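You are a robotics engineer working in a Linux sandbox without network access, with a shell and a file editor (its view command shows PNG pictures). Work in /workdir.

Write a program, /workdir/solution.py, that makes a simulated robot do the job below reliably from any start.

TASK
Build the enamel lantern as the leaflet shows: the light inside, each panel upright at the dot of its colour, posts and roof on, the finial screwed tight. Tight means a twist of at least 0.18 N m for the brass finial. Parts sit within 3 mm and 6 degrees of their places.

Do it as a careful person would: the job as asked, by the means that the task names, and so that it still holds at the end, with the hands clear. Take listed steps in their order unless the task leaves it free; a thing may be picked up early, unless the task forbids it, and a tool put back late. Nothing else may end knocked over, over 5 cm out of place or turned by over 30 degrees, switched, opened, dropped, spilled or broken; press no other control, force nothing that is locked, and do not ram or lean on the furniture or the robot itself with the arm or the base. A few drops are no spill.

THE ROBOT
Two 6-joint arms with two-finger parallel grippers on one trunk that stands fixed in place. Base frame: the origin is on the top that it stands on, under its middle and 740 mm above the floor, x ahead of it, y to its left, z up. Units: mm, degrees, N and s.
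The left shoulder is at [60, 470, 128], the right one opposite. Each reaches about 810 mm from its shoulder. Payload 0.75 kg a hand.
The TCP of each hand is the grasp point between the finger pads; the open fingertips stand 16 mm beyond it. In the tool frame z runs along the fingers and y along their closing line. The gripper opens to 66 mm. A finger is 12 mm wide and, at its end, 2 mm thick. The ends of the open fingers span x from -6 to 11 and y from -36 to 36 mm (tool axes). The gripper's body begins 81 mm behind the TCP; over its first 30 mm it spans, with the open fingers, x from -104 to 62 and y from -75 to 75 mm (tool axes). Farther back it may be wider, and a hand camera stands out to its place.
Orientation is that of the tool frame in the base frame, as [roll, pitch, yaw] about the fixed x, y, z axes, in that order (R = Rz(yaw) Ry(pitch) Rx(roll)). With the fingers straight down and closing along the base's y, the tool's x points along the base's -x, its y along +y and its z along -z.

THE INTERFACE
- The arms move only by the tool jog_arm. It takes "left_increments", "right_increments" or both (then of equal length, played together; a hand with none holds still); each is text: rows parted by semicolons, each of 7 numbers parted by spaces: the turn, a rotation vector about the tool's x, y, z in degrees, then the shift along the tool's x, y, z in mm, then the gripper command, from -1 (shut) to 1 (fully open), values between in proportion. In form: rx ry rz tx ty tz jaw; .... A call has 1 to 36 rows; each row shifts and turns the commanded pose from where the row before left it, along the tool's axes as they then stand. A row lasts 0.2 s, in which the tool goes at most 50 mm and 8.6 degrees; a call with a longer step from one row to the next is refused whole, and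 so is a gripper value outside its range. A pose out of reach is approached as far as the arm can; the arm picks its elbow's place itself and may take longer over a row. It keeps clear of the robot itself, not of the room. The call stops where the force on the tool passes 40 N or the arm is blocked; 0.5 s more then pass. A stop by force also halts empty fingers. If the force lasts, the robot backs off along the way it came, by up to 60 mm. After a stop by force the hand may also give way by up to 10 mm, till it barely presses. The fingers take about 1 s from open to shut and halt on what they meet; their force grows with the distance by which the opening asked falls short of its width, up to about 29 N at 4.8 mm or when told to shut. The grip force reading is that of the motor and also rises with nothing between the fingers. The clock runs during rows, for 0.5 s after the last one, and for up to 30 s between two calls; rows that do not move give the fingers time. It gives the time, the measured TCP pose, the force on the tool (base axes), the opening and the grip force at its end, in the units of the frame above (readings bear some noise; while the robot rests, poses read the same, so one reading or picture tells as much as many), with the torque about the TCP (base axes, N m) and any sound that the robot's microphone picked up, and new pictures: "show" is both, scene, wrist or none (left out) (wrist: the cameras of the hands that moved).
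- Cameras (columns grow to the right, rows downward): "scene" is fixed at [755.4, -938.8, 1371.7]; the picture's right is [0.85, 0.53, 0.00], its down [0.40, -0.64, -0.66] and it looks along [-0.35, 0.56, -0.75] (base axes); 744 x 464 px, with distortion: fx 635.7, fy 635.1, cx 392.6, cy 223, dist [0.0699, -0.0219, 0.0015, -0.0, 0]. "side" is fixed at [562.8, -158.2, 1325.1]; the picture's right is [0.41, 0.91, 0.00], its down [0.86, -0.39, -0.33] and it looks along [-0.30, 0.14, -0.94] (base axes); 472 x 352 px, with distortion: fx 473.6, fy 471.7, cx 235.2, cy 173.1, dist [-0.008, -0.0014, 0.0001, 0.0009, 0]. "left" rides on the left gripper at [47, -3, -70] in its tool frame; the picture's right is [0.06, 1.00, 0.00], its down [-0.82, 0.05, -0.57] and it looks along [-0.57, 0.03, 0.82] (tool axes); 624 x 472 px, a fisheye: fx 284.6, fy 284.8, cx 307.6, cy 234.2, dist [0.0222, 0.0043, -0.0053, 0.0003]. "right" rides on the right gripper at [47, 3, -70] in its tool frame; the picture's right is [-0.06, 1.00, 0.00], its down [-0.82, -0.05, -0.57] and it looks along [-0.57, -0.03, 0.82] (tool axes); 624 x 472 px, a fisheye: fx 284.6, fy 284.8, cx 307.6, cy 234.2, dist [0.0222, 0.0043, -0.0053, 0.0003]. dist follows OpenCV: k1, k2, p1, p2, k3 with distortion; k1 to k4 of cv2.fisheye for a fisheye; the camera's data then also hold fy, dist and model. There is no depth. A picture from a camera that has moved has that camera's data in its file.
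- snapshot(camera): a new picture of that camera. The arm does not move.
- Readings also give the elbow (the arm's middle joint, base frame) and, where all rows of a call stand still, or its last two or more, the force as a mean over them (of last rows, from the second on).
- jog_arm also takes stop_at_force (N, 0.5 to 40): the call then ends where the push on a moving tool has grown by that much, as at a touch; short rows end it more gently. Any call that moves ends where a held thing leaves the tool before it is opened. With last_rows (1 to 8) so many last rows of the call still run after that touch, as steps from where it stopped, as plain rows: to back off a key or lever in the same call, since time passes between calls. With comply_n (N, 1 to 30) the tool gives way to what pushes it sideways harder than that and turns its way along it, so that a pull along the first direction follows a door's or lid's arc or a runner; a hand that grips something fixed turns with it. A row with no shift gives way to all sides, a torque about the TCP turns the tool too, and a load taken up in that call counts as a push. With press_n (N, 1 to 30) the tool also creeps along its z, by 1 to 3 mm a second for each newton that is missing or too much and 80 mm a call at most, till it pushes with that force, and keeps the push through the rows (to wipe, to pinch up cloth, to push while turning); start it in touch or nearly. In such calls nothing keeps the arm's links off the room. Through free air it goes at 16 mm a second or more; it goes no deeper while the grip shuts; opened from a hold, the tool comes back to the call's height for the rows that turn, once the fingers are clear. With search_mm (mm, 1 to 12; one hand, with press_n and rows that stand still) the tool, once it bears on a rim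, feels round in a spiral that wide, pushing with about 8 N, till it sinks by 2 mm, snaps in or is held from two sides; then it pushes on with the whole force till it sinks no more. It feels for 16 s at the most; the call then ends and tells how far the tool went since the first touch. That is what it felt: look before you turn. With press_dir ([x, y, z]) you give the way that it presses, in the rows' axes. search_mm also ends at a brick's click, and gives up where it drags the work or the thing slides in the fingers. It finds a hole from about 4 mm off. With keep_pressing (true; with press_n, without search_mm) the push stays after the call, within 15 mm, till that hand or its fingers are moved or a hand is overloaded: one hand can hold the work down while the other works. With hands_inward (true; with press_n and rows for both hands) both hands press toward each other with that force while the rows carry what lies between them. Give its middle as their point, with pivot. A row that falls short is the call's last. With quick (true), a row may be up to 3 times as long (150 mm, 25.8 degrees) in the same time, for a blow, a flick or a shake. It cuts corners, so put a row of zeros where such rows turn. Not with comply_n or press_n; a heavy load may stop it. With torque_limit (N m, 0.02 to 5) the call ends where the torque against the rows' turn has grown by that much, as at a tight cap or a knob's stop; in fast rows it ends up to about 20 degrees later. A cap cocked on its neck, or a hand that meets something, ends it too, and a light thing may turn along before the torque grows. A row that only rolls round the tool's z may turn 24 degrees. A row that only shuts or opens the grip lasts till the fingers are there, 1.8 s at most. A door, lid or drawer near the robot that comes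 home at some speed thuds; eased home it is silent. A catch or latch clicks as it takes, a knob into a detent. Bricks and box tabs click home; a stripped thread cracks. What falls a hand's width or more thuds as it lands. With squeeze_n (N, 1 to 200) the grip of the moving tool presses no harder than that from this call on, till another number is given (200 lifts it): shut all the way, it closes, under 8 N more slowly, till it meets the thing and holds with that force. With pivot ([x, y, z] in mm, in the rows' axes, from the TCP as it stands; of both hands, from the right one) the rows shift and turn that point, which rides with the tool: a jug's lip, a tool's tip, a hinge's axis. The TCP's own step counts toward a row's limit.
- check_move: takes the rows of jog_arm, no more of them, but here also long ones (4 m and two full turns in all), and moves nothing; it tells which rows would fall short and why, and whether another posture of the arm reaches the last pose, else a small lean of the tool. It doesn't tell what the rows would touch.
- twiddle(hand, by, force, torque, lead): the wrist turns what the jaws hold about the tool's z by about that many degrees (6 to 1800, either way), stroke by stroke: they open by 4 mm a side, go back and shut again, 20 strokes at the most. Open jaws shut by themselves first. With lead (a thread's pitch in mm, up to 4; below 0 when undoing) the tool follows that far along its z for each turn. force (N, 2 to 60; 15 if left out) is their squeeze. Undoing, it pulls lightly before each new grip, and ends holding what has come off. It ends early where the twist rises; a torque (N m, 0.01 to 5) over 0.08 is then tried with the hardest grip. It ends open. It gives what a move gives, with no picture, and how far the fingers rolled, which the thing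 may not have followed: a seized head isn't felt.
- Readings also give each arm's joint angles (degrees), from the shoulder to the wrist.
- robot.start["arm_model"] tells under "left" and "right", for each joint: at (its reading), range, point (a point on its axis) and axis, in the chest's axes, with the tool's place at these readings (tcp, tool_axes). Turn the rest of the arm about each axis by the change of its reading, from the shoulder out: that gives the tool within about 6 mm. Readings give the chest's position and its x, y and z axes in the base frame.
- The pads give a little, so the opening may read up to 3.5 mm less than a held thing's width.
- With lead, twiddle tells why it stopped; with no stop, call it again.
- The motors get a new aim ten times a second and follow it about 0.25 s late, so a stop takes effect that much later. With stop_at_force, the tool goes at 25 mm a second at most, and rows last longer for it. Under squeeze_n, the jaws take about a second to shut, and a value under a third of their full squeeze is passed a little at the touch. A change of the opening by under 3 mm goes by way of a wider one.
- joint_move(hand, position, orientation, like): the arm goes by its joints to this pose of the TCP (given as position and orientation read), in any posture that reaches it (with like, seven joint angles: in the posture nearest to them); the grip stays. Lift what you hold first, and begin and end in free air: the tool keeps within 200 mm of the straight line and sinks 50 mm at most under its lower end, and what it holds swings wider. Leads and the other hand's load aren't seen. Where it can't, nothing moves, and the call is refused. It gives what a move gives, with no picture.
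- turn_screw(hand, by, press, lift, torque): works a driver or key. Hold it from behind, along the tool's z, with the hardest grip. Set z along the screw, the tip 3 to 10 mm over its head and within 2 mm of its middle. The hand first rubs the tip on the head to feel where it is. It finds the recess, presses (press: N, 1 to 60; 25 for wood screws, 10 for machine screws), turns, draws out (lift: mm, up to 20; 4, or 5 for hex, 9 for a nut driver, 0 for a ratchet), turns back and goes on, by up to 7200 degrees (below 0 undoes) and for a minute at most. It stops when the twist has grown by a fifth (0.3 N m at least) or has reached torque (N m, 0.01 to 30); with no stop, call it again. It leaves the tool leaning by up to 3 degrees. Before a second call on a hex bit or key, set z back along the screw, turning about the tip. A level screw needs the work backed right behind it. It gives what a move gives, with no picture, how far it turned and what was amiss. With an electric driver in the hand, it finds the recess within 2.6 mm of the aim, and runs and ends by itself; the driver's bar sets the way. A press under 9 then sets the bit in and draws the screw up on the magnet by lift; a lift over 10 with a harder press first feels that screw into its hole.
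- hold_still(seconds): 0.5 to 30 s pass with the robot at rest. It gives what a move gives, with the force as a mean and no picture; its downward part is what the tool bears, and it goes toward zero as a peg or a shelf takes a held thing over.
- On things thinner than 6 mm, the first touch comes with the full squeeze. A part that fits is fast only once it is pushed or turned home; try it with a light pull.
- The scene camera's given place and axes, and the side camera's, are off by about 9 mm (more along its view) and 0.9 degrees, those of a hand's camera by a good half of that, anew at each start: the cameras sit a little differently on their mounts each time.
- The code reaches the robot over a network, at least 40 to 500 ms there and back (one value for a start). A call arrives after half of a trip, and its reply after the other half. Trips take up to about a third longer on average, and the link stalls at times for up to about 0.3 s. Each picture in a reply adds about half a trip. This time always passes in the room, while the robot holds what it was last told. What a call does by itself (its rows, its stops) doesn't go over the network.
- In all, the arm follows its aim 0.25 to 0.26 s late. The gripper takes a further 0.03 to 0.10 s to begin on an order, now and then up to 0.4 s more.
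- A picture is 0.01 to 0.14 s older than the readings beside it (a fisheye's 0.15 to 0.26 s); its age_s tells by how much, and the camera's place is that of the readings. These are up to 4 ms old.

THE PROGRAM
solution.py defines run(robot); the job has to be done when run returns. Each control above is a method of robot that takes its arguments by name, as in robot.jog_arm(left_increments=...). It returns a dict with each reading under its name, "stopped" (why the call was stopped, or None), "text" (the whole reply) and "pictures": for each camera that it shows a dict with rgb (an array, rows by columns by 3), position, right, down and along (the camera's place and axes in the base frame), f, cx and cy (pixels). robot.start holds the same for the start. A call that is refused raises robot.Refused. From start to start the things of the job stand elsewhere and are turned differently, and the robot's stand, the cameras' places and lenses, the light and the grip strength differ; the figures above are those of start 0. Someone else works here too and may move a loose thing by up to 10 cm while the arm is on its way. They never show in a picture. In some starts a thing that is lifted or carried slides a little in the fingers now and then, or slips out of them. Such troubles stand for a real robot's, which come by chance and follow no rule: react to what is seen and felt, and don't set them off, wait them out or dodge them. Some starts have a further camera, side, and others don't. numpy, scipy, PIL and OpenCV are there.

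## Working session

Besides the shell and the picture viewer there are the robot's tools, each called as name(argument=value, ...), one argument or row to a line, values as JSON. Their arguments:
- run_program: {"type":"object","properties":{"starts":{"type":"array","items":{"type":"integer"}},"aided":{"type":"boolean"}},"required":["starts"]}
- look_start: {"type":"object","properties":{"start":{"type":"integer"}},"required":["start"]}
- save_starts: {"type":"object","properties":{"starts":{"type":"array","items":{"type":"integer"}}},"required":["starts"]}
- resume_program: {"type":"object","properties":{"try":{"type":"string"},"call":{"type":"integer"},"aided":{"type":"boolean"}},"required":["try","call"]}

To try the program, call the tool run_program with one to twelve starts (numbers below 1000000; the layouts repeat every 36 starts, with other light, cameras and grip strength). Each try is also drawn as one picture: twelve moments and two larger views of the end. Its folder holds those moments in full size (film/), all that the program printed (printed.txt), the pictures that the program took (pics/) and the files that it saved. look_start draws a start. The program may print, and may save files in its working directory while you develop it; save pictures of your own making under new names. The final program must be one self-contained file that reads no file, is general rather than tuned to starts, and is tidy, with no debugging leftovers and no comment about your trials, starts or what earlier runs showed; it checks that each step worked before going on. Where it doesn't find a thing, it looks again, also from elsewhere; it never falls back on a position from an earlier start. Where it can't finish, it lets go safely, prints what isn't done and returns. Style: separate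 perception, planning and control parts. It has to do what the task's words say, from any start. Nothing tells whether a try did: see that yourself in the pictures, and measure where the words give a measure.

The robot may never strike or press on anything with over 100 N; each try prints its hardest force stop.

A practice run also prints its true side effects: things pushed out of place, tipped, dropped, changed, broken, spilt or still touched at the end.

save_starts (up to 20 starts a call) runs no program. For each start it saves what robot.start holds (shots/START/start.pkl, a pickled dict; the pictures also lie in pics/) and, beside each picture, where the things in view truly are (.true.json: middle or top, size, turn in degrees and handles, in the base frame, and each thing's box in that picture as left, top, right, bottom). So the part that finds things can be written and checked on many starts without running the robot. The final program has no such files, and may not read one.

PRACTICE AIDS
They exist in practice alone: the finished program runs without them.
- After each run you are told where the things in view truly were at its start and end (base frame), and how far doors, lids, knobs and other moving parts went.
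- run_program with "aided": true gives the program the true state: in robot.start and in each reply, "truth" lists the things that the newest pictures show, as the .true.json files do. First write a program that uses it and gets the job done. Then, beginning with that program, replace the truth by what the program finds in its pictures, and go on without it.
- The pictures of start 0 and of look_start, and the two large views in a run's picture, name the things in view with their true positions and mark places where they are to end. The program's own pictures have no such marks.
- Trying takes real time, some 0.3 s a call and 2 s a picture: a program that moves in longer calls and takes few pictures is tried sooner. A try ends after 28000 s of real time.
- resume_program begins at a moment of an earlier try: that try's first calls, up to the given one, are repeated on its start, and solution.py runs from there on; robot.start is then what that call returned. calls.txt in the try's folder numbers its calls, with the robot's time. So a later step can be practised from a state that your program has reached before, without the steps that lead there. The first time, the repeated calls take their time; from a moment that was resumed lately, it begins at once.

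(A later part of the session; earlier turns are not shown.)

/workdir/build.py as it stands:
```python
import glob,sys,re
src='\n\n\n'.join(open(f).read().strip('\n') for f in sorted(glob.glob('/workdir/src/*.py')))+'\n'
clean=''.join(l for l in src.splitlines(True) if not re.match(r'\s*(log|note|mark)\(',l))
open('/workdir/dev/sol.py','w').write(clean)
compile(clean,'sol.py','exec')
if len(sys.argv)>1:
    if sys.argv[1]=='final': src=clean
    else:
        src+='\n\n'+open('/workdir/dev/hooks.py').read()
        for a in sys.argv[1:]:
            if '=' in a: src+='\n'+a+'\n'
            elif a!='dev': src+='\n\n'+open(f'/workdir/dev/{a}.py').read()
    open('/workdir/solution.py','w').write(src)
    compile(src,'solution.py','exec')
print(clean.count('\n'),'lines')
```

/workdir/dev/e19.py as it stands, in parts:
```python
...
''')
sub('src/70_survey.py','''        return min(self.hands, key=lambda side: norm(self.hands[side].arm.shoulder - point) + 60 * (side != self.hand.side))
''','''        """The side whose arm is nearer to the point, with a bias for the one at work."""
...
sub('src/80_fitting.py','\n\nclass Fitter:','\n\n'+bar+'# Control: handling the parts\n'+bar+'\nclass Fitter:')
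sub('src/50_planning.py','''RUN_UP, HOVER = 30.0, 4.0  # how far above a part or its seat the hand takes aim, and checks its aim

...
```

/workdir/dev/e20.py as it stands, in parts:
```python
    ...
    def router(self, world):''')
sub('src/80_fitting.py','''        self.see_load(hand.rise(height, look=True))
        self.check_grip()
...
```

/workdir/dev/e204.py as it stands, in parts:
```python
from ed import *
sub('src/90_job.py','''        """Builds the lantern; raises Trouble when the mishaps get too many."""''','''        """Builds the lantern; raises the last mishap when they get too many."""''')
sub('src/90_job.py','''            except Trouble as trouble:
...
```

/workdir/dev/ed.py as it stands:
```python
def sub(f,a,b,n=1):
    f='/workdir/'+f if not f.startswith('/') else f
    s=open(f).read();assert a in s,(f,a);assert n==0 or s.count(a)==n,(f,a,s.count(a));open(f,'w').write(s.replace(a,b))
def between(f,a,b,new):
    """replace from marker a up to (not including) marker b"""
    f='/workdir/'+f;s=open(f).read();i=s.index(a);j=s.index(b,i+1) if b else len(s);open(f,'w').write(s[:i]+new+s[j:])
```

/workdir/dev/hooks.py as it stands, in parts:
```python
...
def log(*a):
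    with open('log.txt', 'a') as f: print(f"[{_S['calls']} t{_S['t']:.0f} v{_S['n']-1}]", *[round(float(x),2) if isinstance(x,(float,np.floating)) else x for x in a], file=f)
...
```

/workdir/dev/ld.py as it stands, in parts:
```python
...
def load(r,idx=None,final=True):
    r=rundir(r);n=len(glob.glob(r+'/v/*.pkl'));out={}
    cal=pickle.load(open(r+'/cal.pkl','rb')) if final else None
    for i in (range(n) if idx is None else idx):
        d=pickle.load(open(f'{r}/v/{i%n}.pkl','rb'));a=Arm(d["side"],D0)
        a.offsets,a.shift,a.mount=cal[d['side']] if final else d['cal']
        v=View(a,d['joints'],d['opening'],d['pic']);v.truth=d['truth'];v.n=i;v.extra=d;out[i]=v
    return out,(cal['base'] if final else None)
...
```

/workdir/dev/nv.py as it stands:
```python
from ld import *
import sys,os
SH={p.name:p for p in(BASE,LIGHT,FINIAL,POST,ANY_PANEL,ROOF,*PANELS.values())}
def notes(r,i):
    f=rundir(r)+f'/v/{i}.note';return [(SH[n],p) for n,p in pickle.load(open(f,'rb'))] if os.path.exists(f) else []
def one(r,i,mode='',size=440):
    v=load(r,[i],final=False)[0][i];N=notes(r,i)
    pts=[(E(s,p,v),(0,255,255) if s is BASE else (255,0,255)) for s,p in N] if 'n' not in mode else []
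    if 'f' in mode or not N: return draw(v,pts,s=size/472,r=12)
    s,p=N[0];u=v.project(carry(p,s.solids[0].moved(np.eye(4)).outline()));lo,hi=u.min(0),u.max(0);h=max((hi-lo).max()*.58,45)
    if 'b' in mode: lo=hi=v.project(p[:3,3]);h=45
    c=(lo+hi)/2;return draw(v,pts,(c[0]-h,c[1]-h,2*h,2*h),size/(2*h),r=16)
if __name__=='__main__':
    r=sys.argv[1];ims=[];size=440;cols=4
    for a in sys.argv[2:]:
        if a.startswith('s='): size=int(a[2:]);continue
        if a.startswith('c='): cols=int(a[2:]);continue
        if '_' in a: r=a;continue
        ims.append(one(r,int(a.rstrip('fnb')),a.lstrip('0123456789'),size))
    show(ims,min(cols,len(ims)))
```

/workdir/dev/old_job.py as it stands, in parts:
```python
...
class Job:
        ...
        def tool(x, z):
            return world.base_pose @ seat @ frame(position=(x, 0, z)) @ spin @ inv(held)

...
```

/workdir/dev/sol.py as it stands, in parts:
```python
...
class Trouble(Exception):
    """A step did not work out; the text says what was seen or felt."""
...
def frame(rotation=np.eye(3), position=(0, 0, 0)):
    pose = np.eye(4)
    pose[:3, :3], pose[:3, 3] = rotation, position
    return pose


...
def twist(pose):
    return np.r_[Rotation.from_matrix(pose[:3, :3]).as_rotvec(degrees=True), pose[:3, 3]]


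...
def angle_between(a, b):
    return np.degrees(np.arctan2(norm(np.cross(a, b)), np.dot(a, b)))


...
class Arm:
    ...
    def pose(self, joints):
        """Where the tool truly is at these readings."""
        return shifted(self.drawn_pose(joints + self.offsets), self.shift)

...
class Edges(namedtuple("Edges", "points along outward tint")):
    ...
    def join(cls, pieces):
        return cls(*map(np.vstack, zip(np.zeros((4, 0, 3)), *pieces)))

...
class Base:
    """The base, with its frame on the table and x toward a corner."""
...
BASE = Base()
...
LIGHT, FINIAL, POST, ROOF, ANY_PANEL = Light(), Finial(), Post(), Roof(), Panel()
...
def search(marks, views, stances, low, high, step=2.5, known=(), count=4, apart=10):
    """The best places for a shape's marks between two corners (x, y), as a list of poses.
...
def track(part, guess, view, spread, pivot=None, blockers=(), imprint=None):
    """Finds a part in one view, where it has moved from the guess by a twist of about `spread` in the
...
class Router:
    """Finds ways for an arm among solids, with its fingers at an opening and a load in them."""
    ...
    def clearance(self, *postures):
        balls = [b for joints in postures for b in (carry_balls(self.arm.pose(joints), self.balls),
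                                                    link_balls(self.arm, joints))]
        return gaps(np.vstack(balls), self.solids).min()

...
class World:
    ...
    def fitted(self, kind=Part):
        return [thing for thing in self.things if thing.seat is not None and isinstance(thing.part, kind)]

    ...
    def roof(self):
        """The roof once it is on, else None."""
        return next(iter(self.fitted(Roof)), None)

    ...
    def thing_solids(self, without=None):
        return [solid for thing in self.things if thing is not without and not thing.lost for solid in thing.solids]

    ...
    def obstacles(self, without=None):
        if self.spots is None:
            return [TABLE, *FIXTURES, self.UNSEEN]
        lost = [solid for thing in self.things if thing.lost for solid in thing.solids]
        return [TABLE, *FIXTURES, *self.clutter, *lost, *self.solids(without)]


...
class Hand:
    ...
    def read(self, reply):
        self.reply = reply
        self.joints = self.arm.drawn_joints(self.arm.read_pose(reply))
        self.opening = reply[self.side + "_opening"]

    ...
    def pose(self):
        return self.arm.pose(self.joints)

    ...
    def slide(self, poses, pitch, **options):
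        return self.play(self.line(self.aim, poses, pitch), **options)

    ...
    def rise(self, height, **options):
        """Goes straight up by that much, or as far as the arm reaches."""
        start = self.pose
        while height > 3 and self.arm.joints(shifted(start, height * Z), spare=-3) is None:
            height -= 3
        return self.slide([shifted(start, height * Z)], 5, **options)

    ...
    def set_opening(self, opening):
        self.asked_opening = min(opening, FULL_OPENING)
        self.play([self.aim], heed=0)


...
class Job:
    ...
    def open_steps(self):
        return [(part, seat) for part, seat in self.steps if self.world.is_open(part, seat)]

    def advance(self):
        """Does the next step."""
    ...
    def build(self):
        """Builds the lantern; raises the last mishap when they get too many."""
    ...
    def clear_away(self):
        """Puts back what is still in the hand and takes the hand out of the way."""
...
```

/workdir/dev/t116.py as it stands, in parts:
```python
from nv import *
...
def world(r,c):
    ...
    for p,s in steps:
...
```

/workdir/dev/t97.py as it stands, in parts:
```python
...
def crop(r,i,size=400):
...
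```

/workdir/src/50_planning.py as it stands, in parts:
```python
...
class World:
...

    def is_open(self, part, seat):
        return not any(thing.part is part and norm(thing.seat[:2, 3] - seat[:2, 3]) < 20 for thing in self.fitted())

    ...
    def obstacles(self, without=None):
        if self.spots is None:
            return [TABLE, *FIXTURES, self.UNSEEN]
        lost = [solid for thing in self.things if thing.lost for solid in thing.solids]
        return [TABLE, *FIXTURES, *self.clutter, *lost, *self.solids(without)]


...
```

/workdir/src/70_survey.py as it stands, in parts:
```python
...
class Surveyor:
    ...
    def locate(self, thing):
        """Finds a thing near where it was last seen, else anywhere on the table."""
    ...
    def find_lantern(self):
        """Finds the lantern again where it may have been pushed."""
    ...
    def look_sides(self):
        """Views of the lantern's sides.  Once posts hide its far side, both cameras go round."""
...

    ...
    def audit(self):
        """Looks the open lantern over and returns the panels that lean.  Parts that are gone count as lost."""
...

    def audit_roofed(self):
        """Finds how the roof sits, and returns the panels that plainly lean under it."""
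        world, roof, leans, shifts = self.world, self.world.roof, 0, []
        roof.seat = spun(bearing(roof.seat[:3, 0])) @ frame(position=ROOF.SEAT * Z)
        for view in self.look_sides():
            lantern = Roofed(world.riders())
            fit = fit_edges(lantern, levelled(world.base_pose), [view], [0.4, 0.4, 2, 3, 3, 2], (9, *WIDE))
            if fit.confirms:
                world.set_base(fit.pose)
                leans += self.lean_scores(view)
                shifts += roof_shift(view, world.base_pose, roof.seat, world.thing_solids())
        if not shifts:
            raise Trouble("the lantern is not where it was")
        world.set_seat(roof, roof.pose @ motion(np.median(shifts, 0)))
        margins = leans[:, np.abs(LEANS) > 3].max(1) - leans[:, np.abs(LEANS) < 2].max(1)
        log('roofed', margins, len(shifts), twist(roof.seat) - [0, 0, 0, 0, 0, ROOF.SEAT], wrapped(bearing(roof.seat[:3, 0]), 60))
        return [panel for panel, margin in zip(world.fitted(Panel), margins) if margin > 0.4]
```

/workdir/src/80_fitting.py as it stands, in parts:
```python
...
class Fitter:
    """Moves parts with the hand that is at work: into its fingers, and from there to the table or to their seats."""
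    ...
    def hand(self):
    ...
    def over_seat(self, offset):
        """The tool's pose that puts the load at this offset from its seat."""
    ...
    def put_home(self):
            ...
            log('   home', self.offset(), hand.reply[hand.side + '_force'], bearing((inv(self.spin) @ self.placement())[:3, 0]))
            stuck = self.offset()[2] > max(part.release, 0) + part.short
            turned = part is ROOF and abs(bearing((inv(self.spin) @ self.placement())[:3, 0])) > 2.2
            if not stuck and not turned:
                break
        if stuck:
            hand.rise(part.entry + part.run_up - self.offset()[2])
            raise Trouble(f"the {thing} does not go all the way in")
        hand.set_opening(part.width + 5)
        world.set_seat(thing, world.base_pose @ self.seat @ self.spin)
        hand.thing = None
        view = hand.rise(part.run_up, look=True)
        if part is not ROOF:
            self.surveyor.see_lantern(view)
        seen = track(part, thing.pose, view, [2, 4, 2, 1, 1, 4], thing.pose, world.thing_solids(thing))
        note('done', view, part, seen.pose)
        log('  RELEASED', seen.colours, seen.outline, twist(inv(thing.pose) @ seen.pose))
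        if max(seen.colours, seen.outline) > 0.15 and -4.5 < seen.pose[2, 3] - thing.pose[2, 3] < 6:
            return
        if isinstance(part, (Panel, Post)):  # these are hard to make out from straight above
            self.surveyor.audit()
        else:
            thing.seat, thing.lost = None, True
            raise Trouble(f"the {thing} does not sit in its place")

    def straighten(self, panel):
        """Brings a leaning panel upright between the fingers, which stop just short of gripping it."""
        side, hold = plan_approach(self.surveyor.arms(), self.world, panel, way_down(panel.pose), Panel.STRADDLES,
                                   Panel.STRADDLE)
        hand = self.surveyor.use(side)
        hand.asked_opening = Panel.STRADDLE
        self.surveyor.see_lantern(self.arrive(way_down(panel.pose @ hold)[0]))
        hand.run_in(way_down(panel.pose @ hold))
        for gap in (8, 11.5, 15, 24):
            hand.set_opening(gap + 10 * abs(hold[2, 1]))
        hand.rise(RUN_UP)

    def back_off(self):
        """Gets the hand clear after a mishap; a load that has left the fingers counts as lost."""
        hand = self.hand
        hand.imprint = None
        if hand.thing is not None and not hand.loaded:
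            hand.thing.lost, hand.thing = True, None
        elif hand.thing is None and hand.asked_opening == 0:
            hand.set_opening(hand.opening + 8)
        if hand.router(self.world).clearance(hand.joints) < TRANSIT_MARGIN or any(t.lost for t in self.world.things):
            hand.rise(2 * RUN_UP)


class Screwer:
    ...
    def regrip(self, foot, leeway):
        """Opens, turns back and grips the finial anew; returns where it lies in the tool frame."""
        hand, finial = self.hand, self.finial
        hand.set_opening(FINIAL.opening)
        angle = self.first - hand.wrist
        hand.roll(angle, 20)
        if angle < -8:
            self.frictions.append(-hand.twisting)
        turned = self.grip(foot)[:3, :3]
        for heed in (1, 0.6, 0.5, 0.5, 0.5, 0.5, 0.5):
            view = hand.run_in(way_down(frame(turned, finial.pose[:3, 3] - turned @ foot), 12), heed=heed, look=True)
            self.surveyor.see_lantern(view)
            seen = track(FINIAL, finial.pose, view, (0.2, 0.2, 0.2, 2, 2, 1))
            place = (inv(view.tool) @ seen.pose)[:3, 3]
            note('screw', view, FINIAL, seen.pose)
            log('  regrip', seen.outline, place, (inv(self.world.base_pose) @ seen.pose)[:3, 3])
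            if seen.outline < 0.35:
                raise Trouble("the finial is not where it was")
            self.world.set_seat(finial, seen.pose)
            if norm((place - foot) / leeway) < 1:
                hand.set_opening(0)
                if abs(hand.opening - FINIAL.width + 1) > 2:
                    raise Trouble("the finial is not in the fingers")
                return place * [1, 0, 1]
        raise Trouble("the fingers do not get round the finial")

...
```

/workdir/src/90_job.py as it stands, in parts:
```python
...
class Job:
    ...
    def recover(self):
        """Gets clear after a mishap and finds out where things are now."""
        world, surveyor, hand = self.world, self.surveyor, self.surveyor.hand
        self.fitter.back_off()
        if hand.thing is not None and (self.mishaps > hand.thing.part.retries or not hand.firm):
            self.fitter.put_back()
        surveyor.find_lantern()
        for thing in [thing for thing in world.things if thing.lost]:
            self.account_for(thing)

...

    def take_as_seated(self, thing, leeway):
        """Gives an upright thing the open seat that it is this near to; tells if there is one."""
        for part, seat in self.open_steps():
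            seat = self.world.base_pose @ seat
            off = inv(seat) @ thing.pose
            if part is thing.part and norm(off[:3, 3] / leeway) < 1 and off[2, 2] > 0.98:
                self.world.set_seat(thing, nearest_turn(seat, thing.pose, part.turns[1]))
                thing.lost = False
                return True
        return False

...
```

```bash
cd /workdir; python3 - <<'E'
from PIL import Image, ImageDraw
W=Image.new('RGB',(1500,560))
for i,n in enumerate((93,97,99)):
    im=Image.open(f'runs/051_start196/pics/{n:03d}_right.png').crop((180,70,430,350)).resize((500,560),Image.BICUBIC).point(lambda v:255*(v/255)**.7);W.paste(im,(500*i,0))
W.save('pics/m.png')
E
sed -n 86,104p runs/051_start196/calls.txt; for n in 093 097 099; do cut -c1-50 runs/051_start196/pics/${n}_right.json; echo; done; grep -n "class Light" -B1 -A42 src/35_parts.py; sed -n 75,215p src/60_control.py
```

```text
86 345.5 s jog_arm
87 350.2 s jog_arm
88 353.2 s jog_arm
89 356.8 s jog_arm
90 360.2 s jog_arm
91 363.4 s jog_arm
92 367.8 s jog_arm
93 371.9 s jog_arm
94 375.9 s jog_arm
95 378.7 s jog_arm
96 382.3 s jog_arm
97 385.1 s jog_arm
98 388.7 s jog_arm
99 394.0 s jog_arm
100 398.6 s jog_arm
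101 401.4 s jog_arm
102 406.0 s jog_arm
103 408.8 s jog_arm
104 413.1 s jog_arm
{"position": [198.5, 19.5, 304.5], "right": [0.460

{"position": [198.8, 20.0, 131.7], "right": [0.467

{"position": [197.7, 18.9, 161.1], "right": [0.459

116-
117:class Light(Lathe):
118-    name, width, tint, topples = "light", 39.0, BRIGHT, True
119-    entry, gape, retries = Base.ROD_TOP - Base.PLATE, 24.0, 1
120-    slop = (12, 12, 0.1, 4, 4, 4)
121-    profile = ((0, 0), (19.6, 0), (19.3, 32), (18, 34.3), (8.8, 37.6), (0, 37.61))
122-    bands = ((4.5, 37.6, (0, 1), (-1, 0), BRIGHT), (4.5, 0, (0, -1), (-1, 0), BRIGHT),
123-             (19.6, 8.2, (1, 0), (0, -1), (0.5, 0.3, -0.8)))
124-
125-    def __init__(self):
126-        super().__init__()
127-        self.stances, self.lying = self.stances + self.tipped(26, 20, 60), self.tipped(90, 19.6, 30)
128-        around = np.vstack([rings((27,), (0, 19, 36)), rings((14,), (-8, 45))])
129-        self.marks = [("cream", 0.7, rings((16,), (14, 22, 31))), ("cream", -0.6, around),
130-                      ("pale", 0.7, rings((17,), (2, 18, 31))), ("pale", -0.6, around)]
131-        self.balls = np.array([[0, 0, 19, 24.0]])
132-        self.grips = self.table_grips = grips(25, (50, 55, 45, 0, -45, 90, -90))
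133-        self.raising_grips = grips(25, (50, -45))
134-
135-
136-class HangingLight(Light):
137-    """The light in the fingers, where anything may lie behind its lower rim."""
138-    bands = Light.bands[:2]
139-
140-    def edges(self, eye):
141-        edges = super().edges(eye)
142-        rim = (edges.points[:, 2] < 0.1) & (norm(edges.points[:, :2], axis=1) > 19)
143-        return edges._replace(tint=np.where(rim[:, None], ANY, edges.tint))
144-
145-
146-class Finial(Lathe):
147-    name, width, tint, topples = "finial", 26.5, GLOSSY, True
148-    THREAD_START, PITCH = 182.4, 1.25
149-    entry, bite, run_up = Base.ROD_TOP - THREAD_START, 1.0, 20.0
150-    gape, give, leeway = 20.0, (0.2, 0.5, 0.2, 2, 0.3, 3), (1.8, 2.5, 1.7)
151-    slop = (12, 12, 0.1, 4, 4, 4)
152-    profile = ((0, 0), (11.2, 0), (11.2, 3), (13.25, 6.3), (13.25, 16), (11, 19.3), (6.2, 22.5), (8.4, 28.4),
153-               (5.2, 34.6), (1.4, 38.5), (0, 39))
154-
155-    def __init__(self):
156-        super().__init__()
157-        self.stances, self.lying = self.stances + self.tipped(111, 12, 30), self.tipped(90, 13.25, 30)
158-        self.marks = [("brass", 1, np.vstack([rings((10,), (3, 10, 16)), rings((4,), (27, 32), 6)])),
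159-                      ("brass", -0.8, np.vstack([rings((18,), (3, 16)), rings((13,), (25, 35)), rings((8,), (-6,))]))]
        aim, slack = self.aim, self.slack
        rows = self.rows([*path, *[path[-1]] * 5] if look else path)
        if norm(rows[:, :3], axis=1).max() > 8.5 or norm(rows[:, 3:6], axis=1).max() > 49:
            options["quick"] = True
        for first in range(0, len(rows), 36):
            if look and first + 36 >= len(rows):
                options["show"] = "wrist"
            text = ";".join(" ".join(f"{value:.4f}" for value in row) for row in rows[first:first + 36])
            try:
                self.read(self.robot.jog_arm(**{self.side + "_increments": text}, **options))
            except self.robot.Refused as refusal:
                self.aim, self.slack = self.joints if first else aim, slack
                raise Trouble(f"the {self.side} arm does not move: {refusal}") from refusal
            if self.reply["stopped"]:
                self.aim, self.slack = self.joints, np.zeros(6)
                raise Stop(f"the {self.side} arm {self.reply['stopped']}")
        if heed and norm((self.arm.pose(self.aim) - self.pose)[:3, 3]) > MOST_SAG:
            raise Stop(f"the {self.side} arm is held back")
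        self.aim = self.aim + heed * (self.joints - self.aim)
        return self.view() if look else None

    def paced(self, leg, speed=1.0):
        """Rows along a leg that begin and end gently."""
        leg = np.array(leg)
        length = sum(rows_needed(self.arm, a, b) for a, b in zip(leg, leg[1:])) / speed
        count = int(np.ceil(length + min(2, 2 * np.sqrt(length))))
        pace = np.minimum(np.minimum(np.arange(count) + 1, count - np.arange(count)), 3)
        at = np.cumsum(pace) / pace.sum() * (len(leg) - 1)
        return list(np.array([np.interp(at, np.arange(len(leg)), column) for column in leg.T]).T)

    def travel(self, router, goal, speed=1.0, look=False):
        legs = router.any_route(self.joints, goal)
        if legs is None:
            raise Trouble(f"there is no free way for the {self.side} arm")
        return self.play([joints for leg in legs for joints in self.paced(leg, speed)], look=look)

    def reach(self, pose):
        joints = self.arm.joints(pose, spare=-4)
        if joints is None:
            raise Trouble(f"the {self.side} arm does not reach that far")
        return joints

    def line(self, start, poses, pitch):
        """Rows from these readings straight through the poses, about pitch apart."""
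        path = [start]
        for pose in poses:
            step = twist(inv(self.arm.pose(path[-1])) @ pose)
            leg = straight(self.arm, path[-1], pose, int(max(norm(step[3:]), 3 * norm(step[:3])) / pitch) + 1)
            if leg is None:
                raise Trouble(f"the {self.side} arm does not reach that far")
            path += leg[1:]
        return path[1:]

    def slide(self, poses, pitch, **options):
        return self.play(self.line(self.aim, poses, pitch), **options)

    def run_in(self, poses, back=(), **options):
        """Goes by way of `back` to the first pose, swings out a little and comes slowly through the
        rest.  Each joint so arrives from one side, and friction acts the same on every try."""
        first = self.reach(poses[0])
        ahead = self.line(first, poses[1:], 2.5)
        way = np.where(ahead[len(ahead) // 2] - first < -0.1, -1, 1)
        swing = [first - part * SWING * way for part in (0.5, 1, 1, 0.67, 0.33, 0)]
        return self.play(self.line(self.aim, [*back, poses[0]], 7) + swing + ahead, **options)

    def arrive(self, router, pose):
        """Travels to a pose and comes the last of the way slowly from above; returns the view there."""
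        goal = self.reach(pose)
        above = self.arm.joints(shifted(pose, 10 * Z), spare=-3)
        if above is None or router.clearance(above) < min(router.clearance(goal), 4):
            return self.travel(router, goal, look=True)
        self.travel(router, above)
        return self.run_in([self.arm.pose(above), pose], look=True)

    def rise(self, height, **options):
        """Goes straight up by that much, or as far as the arm reaches."""
        start = self.pose
        while height > 3 and self.arm.joints(shifted(start, height * Z), spare=-3) is None:
            height -= 3
        return self.slide([shifted(start, height * Z)], 5, **options)

    def sink(self, depth, pitch):
        """Lowers the command by that much, whether the hand can follow or not."""
        self.slide([shifted(self.arm.pose(self.aim), -depth * Z)], pitch, heed=0)

    def roll(self, angle, pace, about=np.zeros(3), advance=0.0, **options):
        """Turns the hand about a line along its fingers through a point in the tool frame."""
        start = self.arm.pose(self.aim) @ frame(position=about)
        path = [self.reach(start @ spun(part * angle) @ frame(position=part * advance * Z - about))
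                for part in np.linspace(0, 1, int(abs(angle) / pace) + 2)[1:]]
        self.play(path, heed=0, **options)

    def spread(self):
        """Lets empty fingers open fully with the next move, which clears the camera's view."""
        if self.thing is None:
            self.asked_opening = FULL_OPENING

    def pause(self):
        """Lets the arm come to rest."""
        self.play([self.aim] * 5, heed=0)

    def set_opening(self, opening):
        self.asked_opening = min(opening, FULL_OPENING)
        self.play([self.aim], heed=0)
```

View /workdir/pics/m.png

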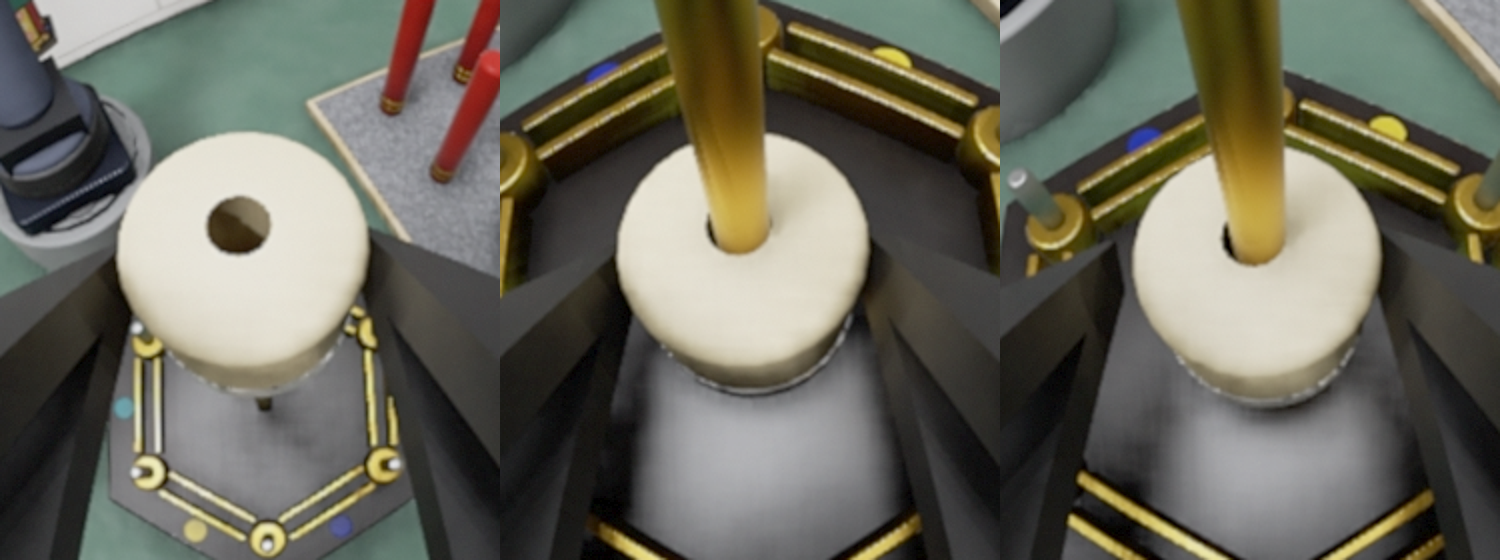

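```bash
cd /workdir; sed -n 1,60p src/35_parts.py; grep -nE "gape|^class " src/35_parts.py; grep -n "class Roof(" -A14 src/35_parts.py; ls dev/x*.py | tail -5; cat $(ls -t dev/x*.py | head -1); grep -n "MARK\|insert\|RELEASED\|roofed\|leans" runs/050_start180/log.txt | cut -c1-70 | sed -n '1,4p;40,70p'
```

```text
BASE = Base()
TRAY_TOP = 10.0


def rings(radii, heights, count=8):
    return np.array([r * spoke + z * Z for r in radii for z in heights
                     for spoke in heading(np.arange(count) * 360 / count + z)])


def grid(xs, ys, zs):
    return np.array(list(itertools.product(xs, ys, zs)), float)


def grip(height, lean, roll=0, yaw=0):
    """The tool's pose in a part's frame with the pads across its axis at this height."""
    rotation = tool_rotation(yaw, lean, roll)
    return frame(rotation, height * Z - rotation @ PAD)


def grips(height, leans):
    return [grip(height, lean) for lean in leans]


ACROSS = (90, -90, 70, -70, 110, -110, 130, -130)  # the leans by which a long part is moved while it lies


class Part:
    """A loose part.  Its frame lies in the middle of its bottom, with z up as it is to stand.

    Each kind has a width between the fingers, grips to fit it by, balls that stand in for it when
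    carried, stances in which it is laid out, and marks: (colour, weight, points) that tell it from
    its surroundings.  Its entry is the height above its seat at which it starts into the lantern."""
    turns = range(0, 360, 15)  # the turns about z that leave it the same
    run_up, aside = 30.0, 0.0  # how far above its entry and out from it the hand takes aim
    beyond = 0.0  # how far beyond its seat, as seen from the camera, it is aimed
    bite = 4.5  # how far past its entry it must be to count as started in
    release, short = -2.0, 4.5  # the height above its seat to which it is led, and how far short it may stop
    slop = (0.3, 0.3, 0.1, 4, 4, 1.5)  # the twist by which it may differ from a stance
    give = (0.5, 8, 0.5, 3, 0.3, 4)  # the twist by which it may shift between the pads
    gape = 14.0  # by how much the fingers open wider than it
    leeway = (3.5, 3, 3)  # how far the hand may be off its grip
    raising_grips = []  # those by which it can be taken lying and set down standing
    table_grips = []  # those by which it can be moved on the table
    stances, lying = [np.eye(4)], []  # how it stands on the table, and how it lies there
    topples = False  # whether it may lie from the start
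    retries = 2  # how often it is offered to its seat again before it is put down and gripped anew
    holder, picture = None, None

    def __init__(self, solid):
        self.solids, self.middle, self.height = [solid], solid.pose[:3, 3], 2 * solid.half[2]

    @property
    def opening(self):
        return self.width + self.gape

    @property
    def creep(self):
        """Its give while nothing acts on it."""
        return self.give

27:class Part:
40:    gape = 14.0  # by how much the fingers open wider than it
54:        return self.width + self.gape
76:class Lathe(Part):
117:class Light(Lathe):
119:    entry, gape, retries = Base.ROD_TOP - Base.PLATE, 24.0, 1
136:class HangingLight(Light):
146:class Finial(Lathe):
150:    gape, give, leeway = 20.0, (0.2, 0.5, 0.2, 2, 0.3, 3), (1.8, 2.5, 1.7)
166:class Post(Lathe):
191:class Panel(Part):
253:class Roof(Part):
257:    entry, gape, give, retries = 53.0, 24.0, (1.5, 6, 5, 3, 0.5, 4), 0
288:class Roofed:
253:class Roof(Part):
254-    """The roof, with x toward a corner."""
255-    name, width, turns = "roof", 34.0, range(0, 360, 60)
256-    SEAT = 127.7
257-    entry, gape, give, retries = 53.0, 24.0, (1.5, 6, 5, 3, 0.5, 4), 0
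258-    slop = (1, 1, 4, 4, 4, 1.5)
259-    RIB = np.array([(90, 0, 12.8), (72, 0, 14.5), (54, 0, 18.8), (36, 0, 24.6), (22, 0, 31.7)])
260-    hub = Solid.cylinder(17, 20, 46)
261-
262-    def __init__(self):
263-        super().__init__(Solid.cylinder(90, 0, 16))
264-        self.solids += [Solid.cylinder(55, 0, 24), self.hub]
265-        self.height = 46.0
266-        self.stances = [spun(yaw) for yaw in range(0, 60, 4)]
267-        ribs = np.vstack([self.RIB @ turn(a * Z).T for a in self.turns])
dev/x5.py
dev/x6.py
dev/x7.py
dev/x8.py
dev/x9.py
def resumed(job):
    n = len(job.open_steps())
    for _ in range(5):
        try:
            job.advance(); job.mishaps = 0
        except Trouble as e:
            log('MISHAP', e); job.mishaps += 1
        if len(job.open_steps()) < n: break
18:[26 t92 v25] MARK
26:[37 t148 v31]  insert light right [ 87.81  34.56  88.57 -61.58  64.
39:[44 t180 v35]   RELEASED 0.69 0.87 [-0.01  0.36  0.14 -0.34  0.91  
40:[44 t180 v35] MARK
322:[224 t886 v135]  insert post left [ 54.5   15.09  92.18  35.38  74
341:[232 t920 v141]   RELEASED 0.82 0.68 [ 0.79  0.82 -0.02 -1.01  0.7
342:[232 t920 v141] MARK
349:[239 t945 v147] leans [(94, -0.0, 5.8), (274, 0.25, 6.1), (34, -0.
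355:[247 t976 v150]  insert roof left [  71.69   18.75   74.95   -7.61
366:[254 t1007 v155]   RELEASED 1.32 1.01 [-0.08 -0.04  0.08 -0.47  0.
367:[254 t1007 v155] MARK
368:[261 t1033 v161] roofed [-0.13 -0.58 -0.06 -0.42 -0.14 -0.23] 6 [ 
369:[261 t1033 v161] MARK
383:[283 t1112 v169]  insert finial left [66.61 30.1  50.49  4.02 98.2
399:[290 t1135 v174]   RELEASED 0.55 0.63 [-0.67  0.25 -0.03  0.33 -1.
400:[290 t1135 v174] MARK
430:[341 t1312 v184] MARK
431:[348 t1339 v190] roofed [ 0.01 -0.61 -0.   -0.46 -0.34 -0.24] 6 [ 
```

```bash
cd /workdir/dev; python3 - <<'E'
from ed import *
sub('src/35_parts.py','''    gape = 14.0  # by how much the fingers open wider than it
''','''    gape, loosening = 14.0, 5.0  # by how much the fingers open wider than it: to take it, and in its seat
''')
sub('src/35_parts.py','''    entry, gape, retries = Base.ROD_TOP - Base.PLATE, 24.0, 1
''','''    entry, retries = Base.ROD_TOP - Base.PLATE, 1
    gape, loosening = 24.0, 16.0
''')
sub('src/35_parts.py','''    gape, give, leeway = 20.0, (0.2, 0.5, 0.2, 2, 0.3, 3), (1.8, 2.5, 1.7)
''','''    gape, loosening = 20.0, 12.0
    give, leeway = (0.2, 0.5, 0.2, 2, 0.3, 3), (1.8, 2.5, 1.7)
''')
sub('src/35_parts.py','''    entry, gape, give, retries = 53.0, 24.0, (1.5, 6, 5, 3, 0.5, 4), 0
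''','''    entry, give, retries = 53.0, (1.5, 6, 5, 3, 0.5, 4), 0
    gape, loosening = 24.0, 16.0
''')
sub('src/80_fitting.py','hand.set_opening(part.width + 5)','hand.set_opening(part.width + part.loosening)')
E
cd ..; python3 build.py; cd dev; cat > t141.py <<'E'
from t116 import *
import re
for f in sorted(glob.glob('/workdir/runs/0[45][07]*/log.txt')):
    r=f.split('/')[-2];L=open(f).read().splitlines()
    i=next(k for k,l in enumerate(L) if 'RELEASED' in l);h=[l for l in L[:i] if ' home ' in l][-1];n=int(re.search(r' v(\d+)\]',h).group(1))
    ms=sorted(int(os.path.basename(p)[:-4]) for p in glob.glob(f'/workdir/runs/{r}/m/*.pkl'));c=int(re.match(r'\[(\d+)',L[i]).group(1))
    w,_,_=world(r,min(m for m in ms if m>=c));v=load(r,[n],final=False)[0][n];th=w.fitted(Light)[0]
    print(r[-3:],round(angle_between(v.tool[:3,2],-Z)),[round(float(Router(v.arm,w.obstacles(th),o).clearance(v.joints)),1) for o in(44,55,63)],end=' | ')
E
python3 t141.py
```

```text
2638 lines
168 50 [-159.3, -159.3, -159.3] | 169 49 [-158.1, -158.2, -158.2] | 170 52 [-162.4, -162.4, -162.4] | 171 44 [-159.2, -159.3, -159.4] | 172 49 [-158.0, -158.1, -158.1] | 173 49 [-159.0, -159.0, -159.1] | 174 50 [-172.6, -172.6, -172.6] | 175 49 [-157.8, -157.8, -157.8] | 176 49 [-156.2, -156.2, -156.0] | 177 50 [-160.0, -160.0, -160.1] | 178 46 [-161.0, -161.0, -161.0] | 179 45 [-157.7, -157.7, -157.8] | 180 50 [-172.9, -172.9, -172.9] | 181 49 [-158.3, -158.3, -158.4] | 182 49 [-157.7, -157.8, -157.8] | 183 48 [-165.6, -165.6, -165.6] | 184 51 [-174.4, -174.4, -174.4] | 185 49 [-156.4, -156.4, -156.5] | 186 51 [-158.7, -158.6, -158.6] | 187 49 [-157.4, -157.5, -157.5] | 188 51 [-157.3, -157.4, -157.4] | 189 50 [-173.2, -173.2, -173.2] | 190 50 [-157.7, -157.7, -157.7] | 191 50 [-157.7, -157.7, -157.7]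 | 
```

```bash
cd /workdir/dev; cat > t142.py <<'E'
from t116 import *
import re
SP={'roof':(2,2,6,2,2,4),'finial':(2,2,1,2,2,4),'light':(2,2,1,2,2,4)}
def sc(w,part,pose,views,without):
    out=[]
    for v in views:
        s=track(part,pose,v,SP[part.name],pose,w.thing_solids(without));out.append(f'{s.colours:.2f}/{s.outline:.2f}')
    return ' '.join(out)
for f in sorted(glob.glob('/workdir/runs/050_start18[0-7]/log.txt')):
    r=f.split('/')[-2];L=open(f).read().splitlines()
    num=lambda l:tuple(map(int,re.match(r'\[(\d+) t\d+ v(\d+)\]',l).groups()))
    ms=sorted(int(os.path.basename(p)[:-4]) for p in glob.glob(f'/workdir/runs/{r}/m/*.pkl'))
    V=lambda n,k=3:list(load(r,range(n-k+1,n+1),final=False)[0].values())
    rf=[num(l) for l in L if '] roofed' in l];le=[num(l) for l in L if '] leans' in l]
    w,_,_=world(r,ms[-1]);fin=w.fitted(Finial)[0];roof=w.roof;li=w.fitted(Light)[0]
    print(r[-3:],'finial +',sc(w,FINIAL,fin.pose,V(rf[-1][1]),fin),' -',sc(w,FINIAL,w.base_pose@frame(position=FINIAL.THREAD_START*Z),V(rf[0][1]),fin))
    fin.lost=True
    print('    roof   +',sc(w,ROOF,roof.pose,V(rf[0][1]),roof),' -',sc(w,ROOF,roof.pose,V(le[-1][1]),roof))
    w0,_,_=world(r,ms[0]);VV=list(load(r,range(4,7),final=True)[0].values())
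    print('    light  -',sc(w0,LIGHT,w0.base_pose@frame(position=BASE.PLATE*Z),VV,None),flush=True)
E
time python3 t142.py
```

```text
180 finial + 0.61/0.75 0.68/1.14 0.46/0.56  - -0.11/0.06 -0.14/0.00 0.02/0.16
    roof   + 1.01/0.78 0.94/0.68 1.15/0.85  - 0.23/-0.11 -0.01/-0.32 0.43/-0.16
    light  - -0.00/-0.02 0.00/-0.10 -0.00/0.03
181 finial + 0.62/1.06 0.57/0.93 0.57/0.70  - -0.04/0.17 -0.14/0.03 -0.09/-0.00
    roof   + 0.96/0.74 0.88/0.69 1.36/0.91  - 0.10/-0.24 0.16/-0.23 0.36/-0.09
    light  - 0.00/-0.02 0.16/0.35 0.00/-0.03
182 finial + 0.67/0.79 0.61/1.10 0.62/0.55  - -0.13/0.00 -0.03/-0.06 -0.11/0.01
    roof   + 0.87/0.81 0.87/0.69 1.12/0.83  - 0.56/0.01 0.25/-0.17 0.28/-0.19
    light  - 0.00/-0.05 0.01/-0.23 0.00/0.00
183 finial + 0.65/0.77 0.69/0.75 0.54/0.61  - 0.21/0.11 -0.09/0.13 -0.15/-0.00
    roof   + 1.28/0.89 0.98/0.69 1.17/0.88  - 0.44/0.02 0.20/-0.21 0.11/-0.16
    light  - 0.00/-0.02 -0.00/-0.01 0.00/-0.02
184 finial + 0.69/0.85 0.57/0.65 0.67/0.64  - -0.13/0.01 -0.12/0.05 -0.00/0.14
    roof   + 0.84/0.68 0.97/0.71 1.06/0.81  - 0.14/-0.29 0.43/-0.26 0.12/-0.18
    light  - 0.00/-0.02 -0.00/-0.01 0.00/0.00
185 finial + 0.77/1.02 0.65/0.78 0.66/0.82  - -0.12/0.12 -0.06/0.02 -0.04/-0.01
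    roof   + 0.96/0.74 1.34/0.87 1.06/0.75  - 0.06/-0.23 0.51/0.00 0.28/-0.12
    light  - 0.00/-0.00 0.00/0.01 0.17/0.19
186 finial + 0.63/0.77 0.71/0.76 0.55/0.72  - -0.14/0.19 -0.14/-0.07 -0.07/-0.04
    roof   + 0.82/0.69 1.27/0.87 1.34/0.85  - 0.16/-0.30 0.35/-0.15 0.20/-0.14
    light  - 0.00/0.01 0.00/-0.02 0.00/-0.04
187 finial + 0.70/0.94 0.70/1.14 0.64/0.81  - -0.03/0.00 0.12/0.21 -0.06/-0.08
    roof   + 0.93/0.76 1.24/0.87 0.83/0.74  - 0.11/-0.31 0.16/-0.12 0.18/-0.25
    light  - 0.00/-0.06 0.00/-0.00 0.00/-0.02
real	0m18.795s
user	0m18.107s
sys	0m0.576s
```

```bash
cd /workdir/dev; python3 - <<'E'
from ed import *
sub('src/70_survey.py','''    def audit_roofed(self):
''','''    def confirm(self, thing):
        """Looks from the sides whether a thing is in its seat.  If it is not, it counts as lost."""
        part = thing.part
        if isinstance(part, (Panel, Post)):
            self.audit()
            return
        for view in self.look_sides():
            seen = track(part, thing.pose, view, (2, 2, 6, 2, 2, 4), thing.pose, self.world.thing_solids(thing))
            log('confirm', thing, seen.colours, seen.outline, twist(inv(thing.pose) @ seen.pose))
            if seen.colours + seen.outline > 0.85:
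                return
        thing.seat, thing.lost = None, True
        raise Trouble(f"the {thing} does not sit in its place")

    def audit_roofed(self):
''')
between('src/80_fitting.py','''        if max(seen.colours, seen.outline) > 0.15 and -4.5 <''','''    def straighten''','''        if max(seen.colours, seen.outline) < 0.15 or not -4.5 < seen.pose[2, 3] - thing.pose[2, 3] < 6:
            self.back_off()
            self.surveyor.confirm(thing)

''')
sub('src/80_fitting.py','''            if seen.outline < 0.35:
                raise Trouble("the finial is not where it was")
''','''            if seen.outline < 0.35:
                hand.rise(2 * FINIAL.run_up)
                self.surveyor.confirm(finial)
                raise Trouble("the finial does not show clearly between the fingers")
''')
between('src/90_job.py','''        surveyor.find_lantern()
        for thing in [thing''','''    def take_as_seated''','''        for thing in world.lost():
            if self.take_as_seated(thing, (12, 12, thing.part.entry + 50)):  # it may have dropped in
                with contextlib.suppress(Trouble):
                    surveyor.confirm(thing)
        surveyor.find_lantern()
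        for thing in world.lost():
            surveyor.locate(thing)
            self.take_as_seated(thing, (4, 4, 4))

''')
sub('src/50_planning.py','''    def is_open(self''','''    def lost(self):
        return [thing for thing in self.things if thing.lost]

    def is_open(self''')
sub('src/50_planning.py','''        lost = [solid for thing in self.things if thing.lost for solid in thing.solids]
''','''        lost = [solid for thing in self.lost() for solid in thing.solids]
''')
sub('src/80_fitting.py','''or any(t.lost for t in self.world.things):''','''or self.world.lost():''')
E
cd ..; python3 build.py; sed -i 's/th=w.fitted(Light)\[0\]/th=w.fitted(Light)[0];w.spots=0/' dev/t141.py; cd dev; python3 t141.py; cd ..; grep -n "entry" src/35_parts.py src/30_kit.py; grep -n "^class Router" -A120 src/50_planning.py | grep -n "def any_route" -A32
```

```text
2648 lines
168 50 [6.6, 6.6, 3.0] | 169 49 [7.5, 6.9, 3.4] | 170 52 [4.3, 4.3, 4.3] | 171 44 [5.1, 5.6, 5.8] | 172 49 [7.1, 7.0, 4.0] | 173 49 [7.3, 7.1, 3.6] | 174 50 [7.3, 6.7, 3.0] | 175 49 [7.3, 7.3, 3.9] | 176 49 [8.9, 7.9, 4.3] | 177 50 [5.7, 5.7, 4.6] | 178 46 [4.9, 4.9, 4.2] | 179 45 [7.4, 7.1, 3.8] | 180 50 [7.7, 7.4, 3.9] | 181 49 [7.8, 7.5, 4.2] | 182 49 [7.7, 7.2, 3.8] | 183 48 [8.6, 8.1, 4.7] | 184 51 [7.7, 7.7, 4.5] | 185 49 [8.3, 7.2, 3.9] | 186 51 [6.4, 6.4, 3.0] | 187 49 [8.0, 7.0, 3.8] | 188 51 [8.4, 6.7, 3.4] | 189 50 [6.8, 6.8, 3.3] | 190 50 [7.6, 6.9, 3.5] | 191 50 [7.2, 6.9, 3.5] | src/35_parts.py:32:    its surroundings.  Its entry is the height above its seat at which it starts into the lantern."""
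src/35_parts.py:34:    run_up, aside = 30.0, 0.0  # how far above its entry and out from it the hand takes aim
src/35_parts.py:36:    bite = 4.5  # how far past its entry it must be to count as started in
src/35_parts.py:119:    entry, retries = Base.ROD_TOP - Base.PLATE, 1
src/35_parts.py:150:    entry, bite, run_up = Base.ROD_TOP - THREAD_START, 1.0, 20.0
src/35_parts.py:170:    entry, aside, beyond, release = Base.PIN_TOP - Base.RAIL_TOP, 14.0, 0.8, 12.0
src/35_parts.py:197:    entry, release = Base.RAIL_TOP - Base.PLATE, 1.0
src/35_parts.py:259:    entry, give, retries = 53.0, (1.5, 6, 5, 3, 0.5, 4), 0
48:94-    def any_route(self, start, goal):
49-95-        """The same, by way of the arm's rest if there is no shorter one, or else with little room."""
50-96-        legs = self.route(start, goal)
51-97-        if legs is None:
52-98-            there, back = (self.route(a, b) or self.route(a, b, [TRANSIT_MARGIN / 4])
53-99-                           for a, b in ((start, self.arm.rest), (self.arm.rest, goal)))
54-100-            legs = there + back if there and back else None
55-101-        return legs
56-102-
57-103-    def detour(self, up, down, margin):
58-104-        """Up one column, across by way of at most two further points, and down the other."""
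59-105-        def exits(column):
60-106-            free = [k for k, joints in enumerate(column) if self.clearance(joints) > margin + 1]
61-107-            return sorted({*free[:1], *free[1::3], *free[-1:]})
62-108-
63-109-        rises, falls = exits(up), exits(down)
64-110-        if not rises or not falls:
65-111-            return None
66-112-        nodes = [up[k] for k in rises] + [down[k] for k in falls] + self.waypoints(up[0], down[0], margin)
67-113-        size, first = len(nodes), len(rises)
68-114-        places = np.array([self.arm.drawn_pose(joints)[:3, 3] for joints in nodes])
69-115-        cost = 3 + np.hypot(norm(places[:, None] - places, axis=2) / ROW_SHIFT,
70-116-                            norm(np.array(nodes)[:, None] - nodes, axis=2) / ROW_TURN / 2)
71-117-        enter, leave = np.full(size, np.inf), np.full(size, np.inf)
72-118-        enter[:first], leave[first:first + len(falls)] = 0.3 * np.array(rises), 0.3 * np.array(falls)
73-119-        tested = set()
74-120-        while len(tested) < 400:
75-121-            totals, steps = enter, []
76-122-            for _ in range(3):
77-123-                options = totals[:, None] + np.where(np.eye(size), 0, cost)
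78-124-                steps.append(options.argmin(0))
79-125-                totals = options.min(0)
80-126-            if np.isinf((totals + leave).min()):
```

```bash
cd /workdir/dev; python3 - <<'E'
from ed import *
sub('src/80_fitting.py','''            self.back_off()
            self.surveyor.confirm(thing)
''','''            self.surveyor.confirm(thing)
''')
E
cat > x20.py <<'E'
_done = set()
_ph = Fitter.put_home
def _inj(self):
    hand = self.hand; part = hand.thing.part
    if part in (LIGHT, ROOF, FINIAL) and part.name not in _done:
        _done.add(part.name)
        if part is not FINIAL: hand.slide([self.over_seat((0, 0, 25 if part is LIGHT else 12))], 4, heed=0)
        hand.set_opening(part.opening + 6)
        raise Trouble('injected drop')
    _ph(self)
Fitter.put_home = _inj
def resumed(job):
    stop = job.open_steps()[0][0] is LIGHT
    n = len(job.open_steps())
    if not stop: job.build(); log('twist', job.twist); job.clear_away(); return
    for _ in range(5):
        try:
            job.advance(); job.mishaps = 0
        except Trouble as e:
            log('MISHAP', e); job.mishaps += 1
        if len(job.open_steps()) < n - 1: break
E
cd ..; python3 build.py dev x20 "RESUME='050_start180:26'"
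```

```text
2647 lines
```

resume_program(
  try="050_start180",
  call=26,
)

```text
start 180: the program ran to its end; ended at 246 s after 35 calls; force stops 0; side effects: none; picture: runs/054_start180/film.png
truly, at the start (base frame, mm): lantern base middle [252.0, 6.0, 94.0], turned -56.0 degrees; blue crane panel middle [200.0, -280.0, 67.0], turned 90.0 degrees; teal pine panel middle [125.0, -190.0, 67.0], turned 90.0 degrees; yellow blossom panel middle [50.0, -280.0, 67.0], turned 90.0 degrees; blue crane panel middle [50.0, -190.0, 67.0], turned 90.0 degrees; teal pine panel middle [200.0, -190.0, 67.0], turned 90.0 degrees; yellow blossom panel middle [125.0, -280.0, 67.0], turned 90.0 degrees; red lantern post middle [95.0, 195.0, 63.0], turned 90.0 degrees; red lantern post middle [95.0, 255.0, 63.0], turned 90.0 degrees; red lantern post middle [95.0, 315.0, 63.0], turned 90.0 degrees; red lantern post middle [40.0, 195.0, 63.0], turned 90.0 degrees; red lantern post middle [40.0, 255.0, 63.0], turned 90.0 degrees; red lantern post middle [40.0, 315.0, 63.0], turned 90.0 degrees; cream ring light middle [326.0, -335.0, 23.0], turned 49.0 degrees; green lantern roof middle [238.0, 249.0, 34.0], turned -3.0 degrees; brass finial middle [344.0, -213.0, 20.0], turned -120.0 degrees
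truly, at the end (base frame, mm): lantern base middle [252.0, 6.0, 94.0], turned -56.0 degrees; blue crane panel middle [200.0, -280.0, 67.0], turned 90.0 degrees; teal pine panel middle [125.0, -190.0, 67.0], turned 90.0 degrees; yellow blossom panel middle [50.0, -280.0, 67.0], turned 90.0 degrees; blue crane panel middle [50.0, -190.0, 67.0], turned 90.0 degrees; teal pine panel middle [200.0, -190.0, 67.0], turned 90.0 degrees; yellow blossom panel middle [249.0, 57.0, 75.0], turned 4.0 degrees; red lantern post middle [95.0, 195.0, 63.0], turned 90.0 degrees; red lantern post middle [95.0, 255.0, 63.0], turned 90.0 degrees; red lantern post middle [95.0, 315.0, 63.0], turned 90.0 degrees; red lantern post middle [40.0, 195.0, 63.0], turned 90.0 degrees; red lantern post middle [40.0, 255.0, 63.0], turned 90.0 degrees; red lantern post middle [40.0, 315.0, 63.0], turned 90.0 degrees; cream ring light middle [252.0, 6.0, 37.0], turned -89.0 degrees; green lantern roof middle [238.0, 249.0, 34.0], turned -3.0 degrees; brass finial middle [344.0, -213.0, 20.0], turned -120.0 degrees
```

```bash
cd /workdir; grep -E "MISHAP|confirm|RELEASED|find lantern|MARK|EXC|END" runs/054_start180/log.txt | cut -c1-150; python3 build.py dev x20 "RESUME='050_start180:239'"; ls runs/050_start180/m | sort -n | tail -6; python3 build.py dev x20 "RESUME='050_start180:232'"
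```

```text
[26 t0 v1] MARK
[43 t172 v10] MISHAP injected drop
[43 t172 v10] MARK
[47 t189 v13] confirm light 0.73 0.73 [-0.17  0.9  -0.52 -0.61  0.25  0.54]
[49 t198 v15] find lantern [-0.2  -0.08  0.27 -0.68 -0.62 -0.03]
[61 t245 v22]   RELEASED 0.78 0.98 [ 0.06  7.33  0.09 -0.83  0.75 -1.85]
[61 t245 v22] END real 168 cpu 13
2647 lines
219.pkl
232.pkl
254.pkl
261.pkl
290.pkl
341.pkl
2647 lines
```

resume_program(
  try="050_start180",
  call=232,
)

```text
start 180: the program ran to its end; ended at 1523 s after 167 calls; force stops 0; side effects: lantern post4 on the floor; picture: runs/055_start180/film.png
truly, at the start (base frame, mm): lantern base middle [252.0, 6.0, 94.0], turned -56.0 degrees; blue crane panel middle [200.0, -280.0, 67.0], turned 90.0 degrees; teal pine panel middle [125.0, -190.0, 67.0], turned 90.0 degrees; yellow blossom panel middle [50.0, -280.0, 67.0], turned 90.0 degrees; blue crane panel middle [50.0, -190.0, 67.0], turned 90.0 degrees; teal pine panel middle [200.0, -190.0, 67.0], turned 90.0 degrees; yellow blossom panel middle [125.0, -280.0, 67.0], turned 90.0 degrees; red lantern post middle [95.0, 195.0, 63.0], turned 90.0 degrees; red lantern post middle [95.0, 255.0, 63.0], turned 90.0 degrees; red lantern post middle [95.0, 315.0, 63.0], turned 90.0 degrees; red lantern post middle [40.0, 195.0, 63.0], turned 90.0 degrees; red lantern post middle [40.0, 255.0, 63.0], turned 90.0 degrees; red lantern post middle [40.0, 315.0, 63.0], turned 90.0 degrees; cream ring light middle [326.0, -335.0, 23.0], turned 49.0 degrees; green lantern roof middle [238.0, 249.0, 34.0], turned -3.0 degrees; brass finial middle [344.0, -213.0, 20.0], turned -120.0 degrees
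truly, at the end (base frame, mm): lantern base middle [252.0, 6.0, 94.0], turned -56.0 degrees; blue crane panel middle [195.0, 34.0, 75.0], turned -116.0 degrees; teal pine panel middle [204.0, -25.0, 75.0], turned 124.0 degrees; yellow blossom panel middle [255.0, -45.0, 75.0], turned 4.0 degrees; blue crane panel middle [303.0, -19.0, 75.0], turned 64.0 degrees; teal pine panel middle [296.0, 35.0, 75.0], turned 124.0 degrees; yellow blossom panel middle [249.0, 39.0, 75.0], turned 4.0 degrees; red lantern post middle [318.0, 11.0, 83.0], turned 4.0 degrees; red lantern post middle [223.0, -53.0, 83.0], turned 49.0 degrees; red lantern post middle [186.0, 2.0, 83.0], turned -144.0 degrees; red lantern post middle [289.0, -49.0, 83.0], turned 156.0 degrees; red lantern post middle [595.0, -93.0, -732.0], turned -120.0 degrees; red lantern post middle [216.0, 61.0, 83.0], turned 169.0 degrees; cream ring light middle [252.0, 5.0, 37.0], turned -77.0 degrees; green lantern roof middle [238.0, 249.0, 34.0], turned -3.0 degrees; brass finial middle [344.0, -213.0, 20.0], turned -120.0 degrees
Trying again: a post is gone from the lantern.
Trying again: a post is nowhere to be seen.
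Trying again: a post is nowhere to be seen.
Trying again: a post is nowhere to be seen.
```

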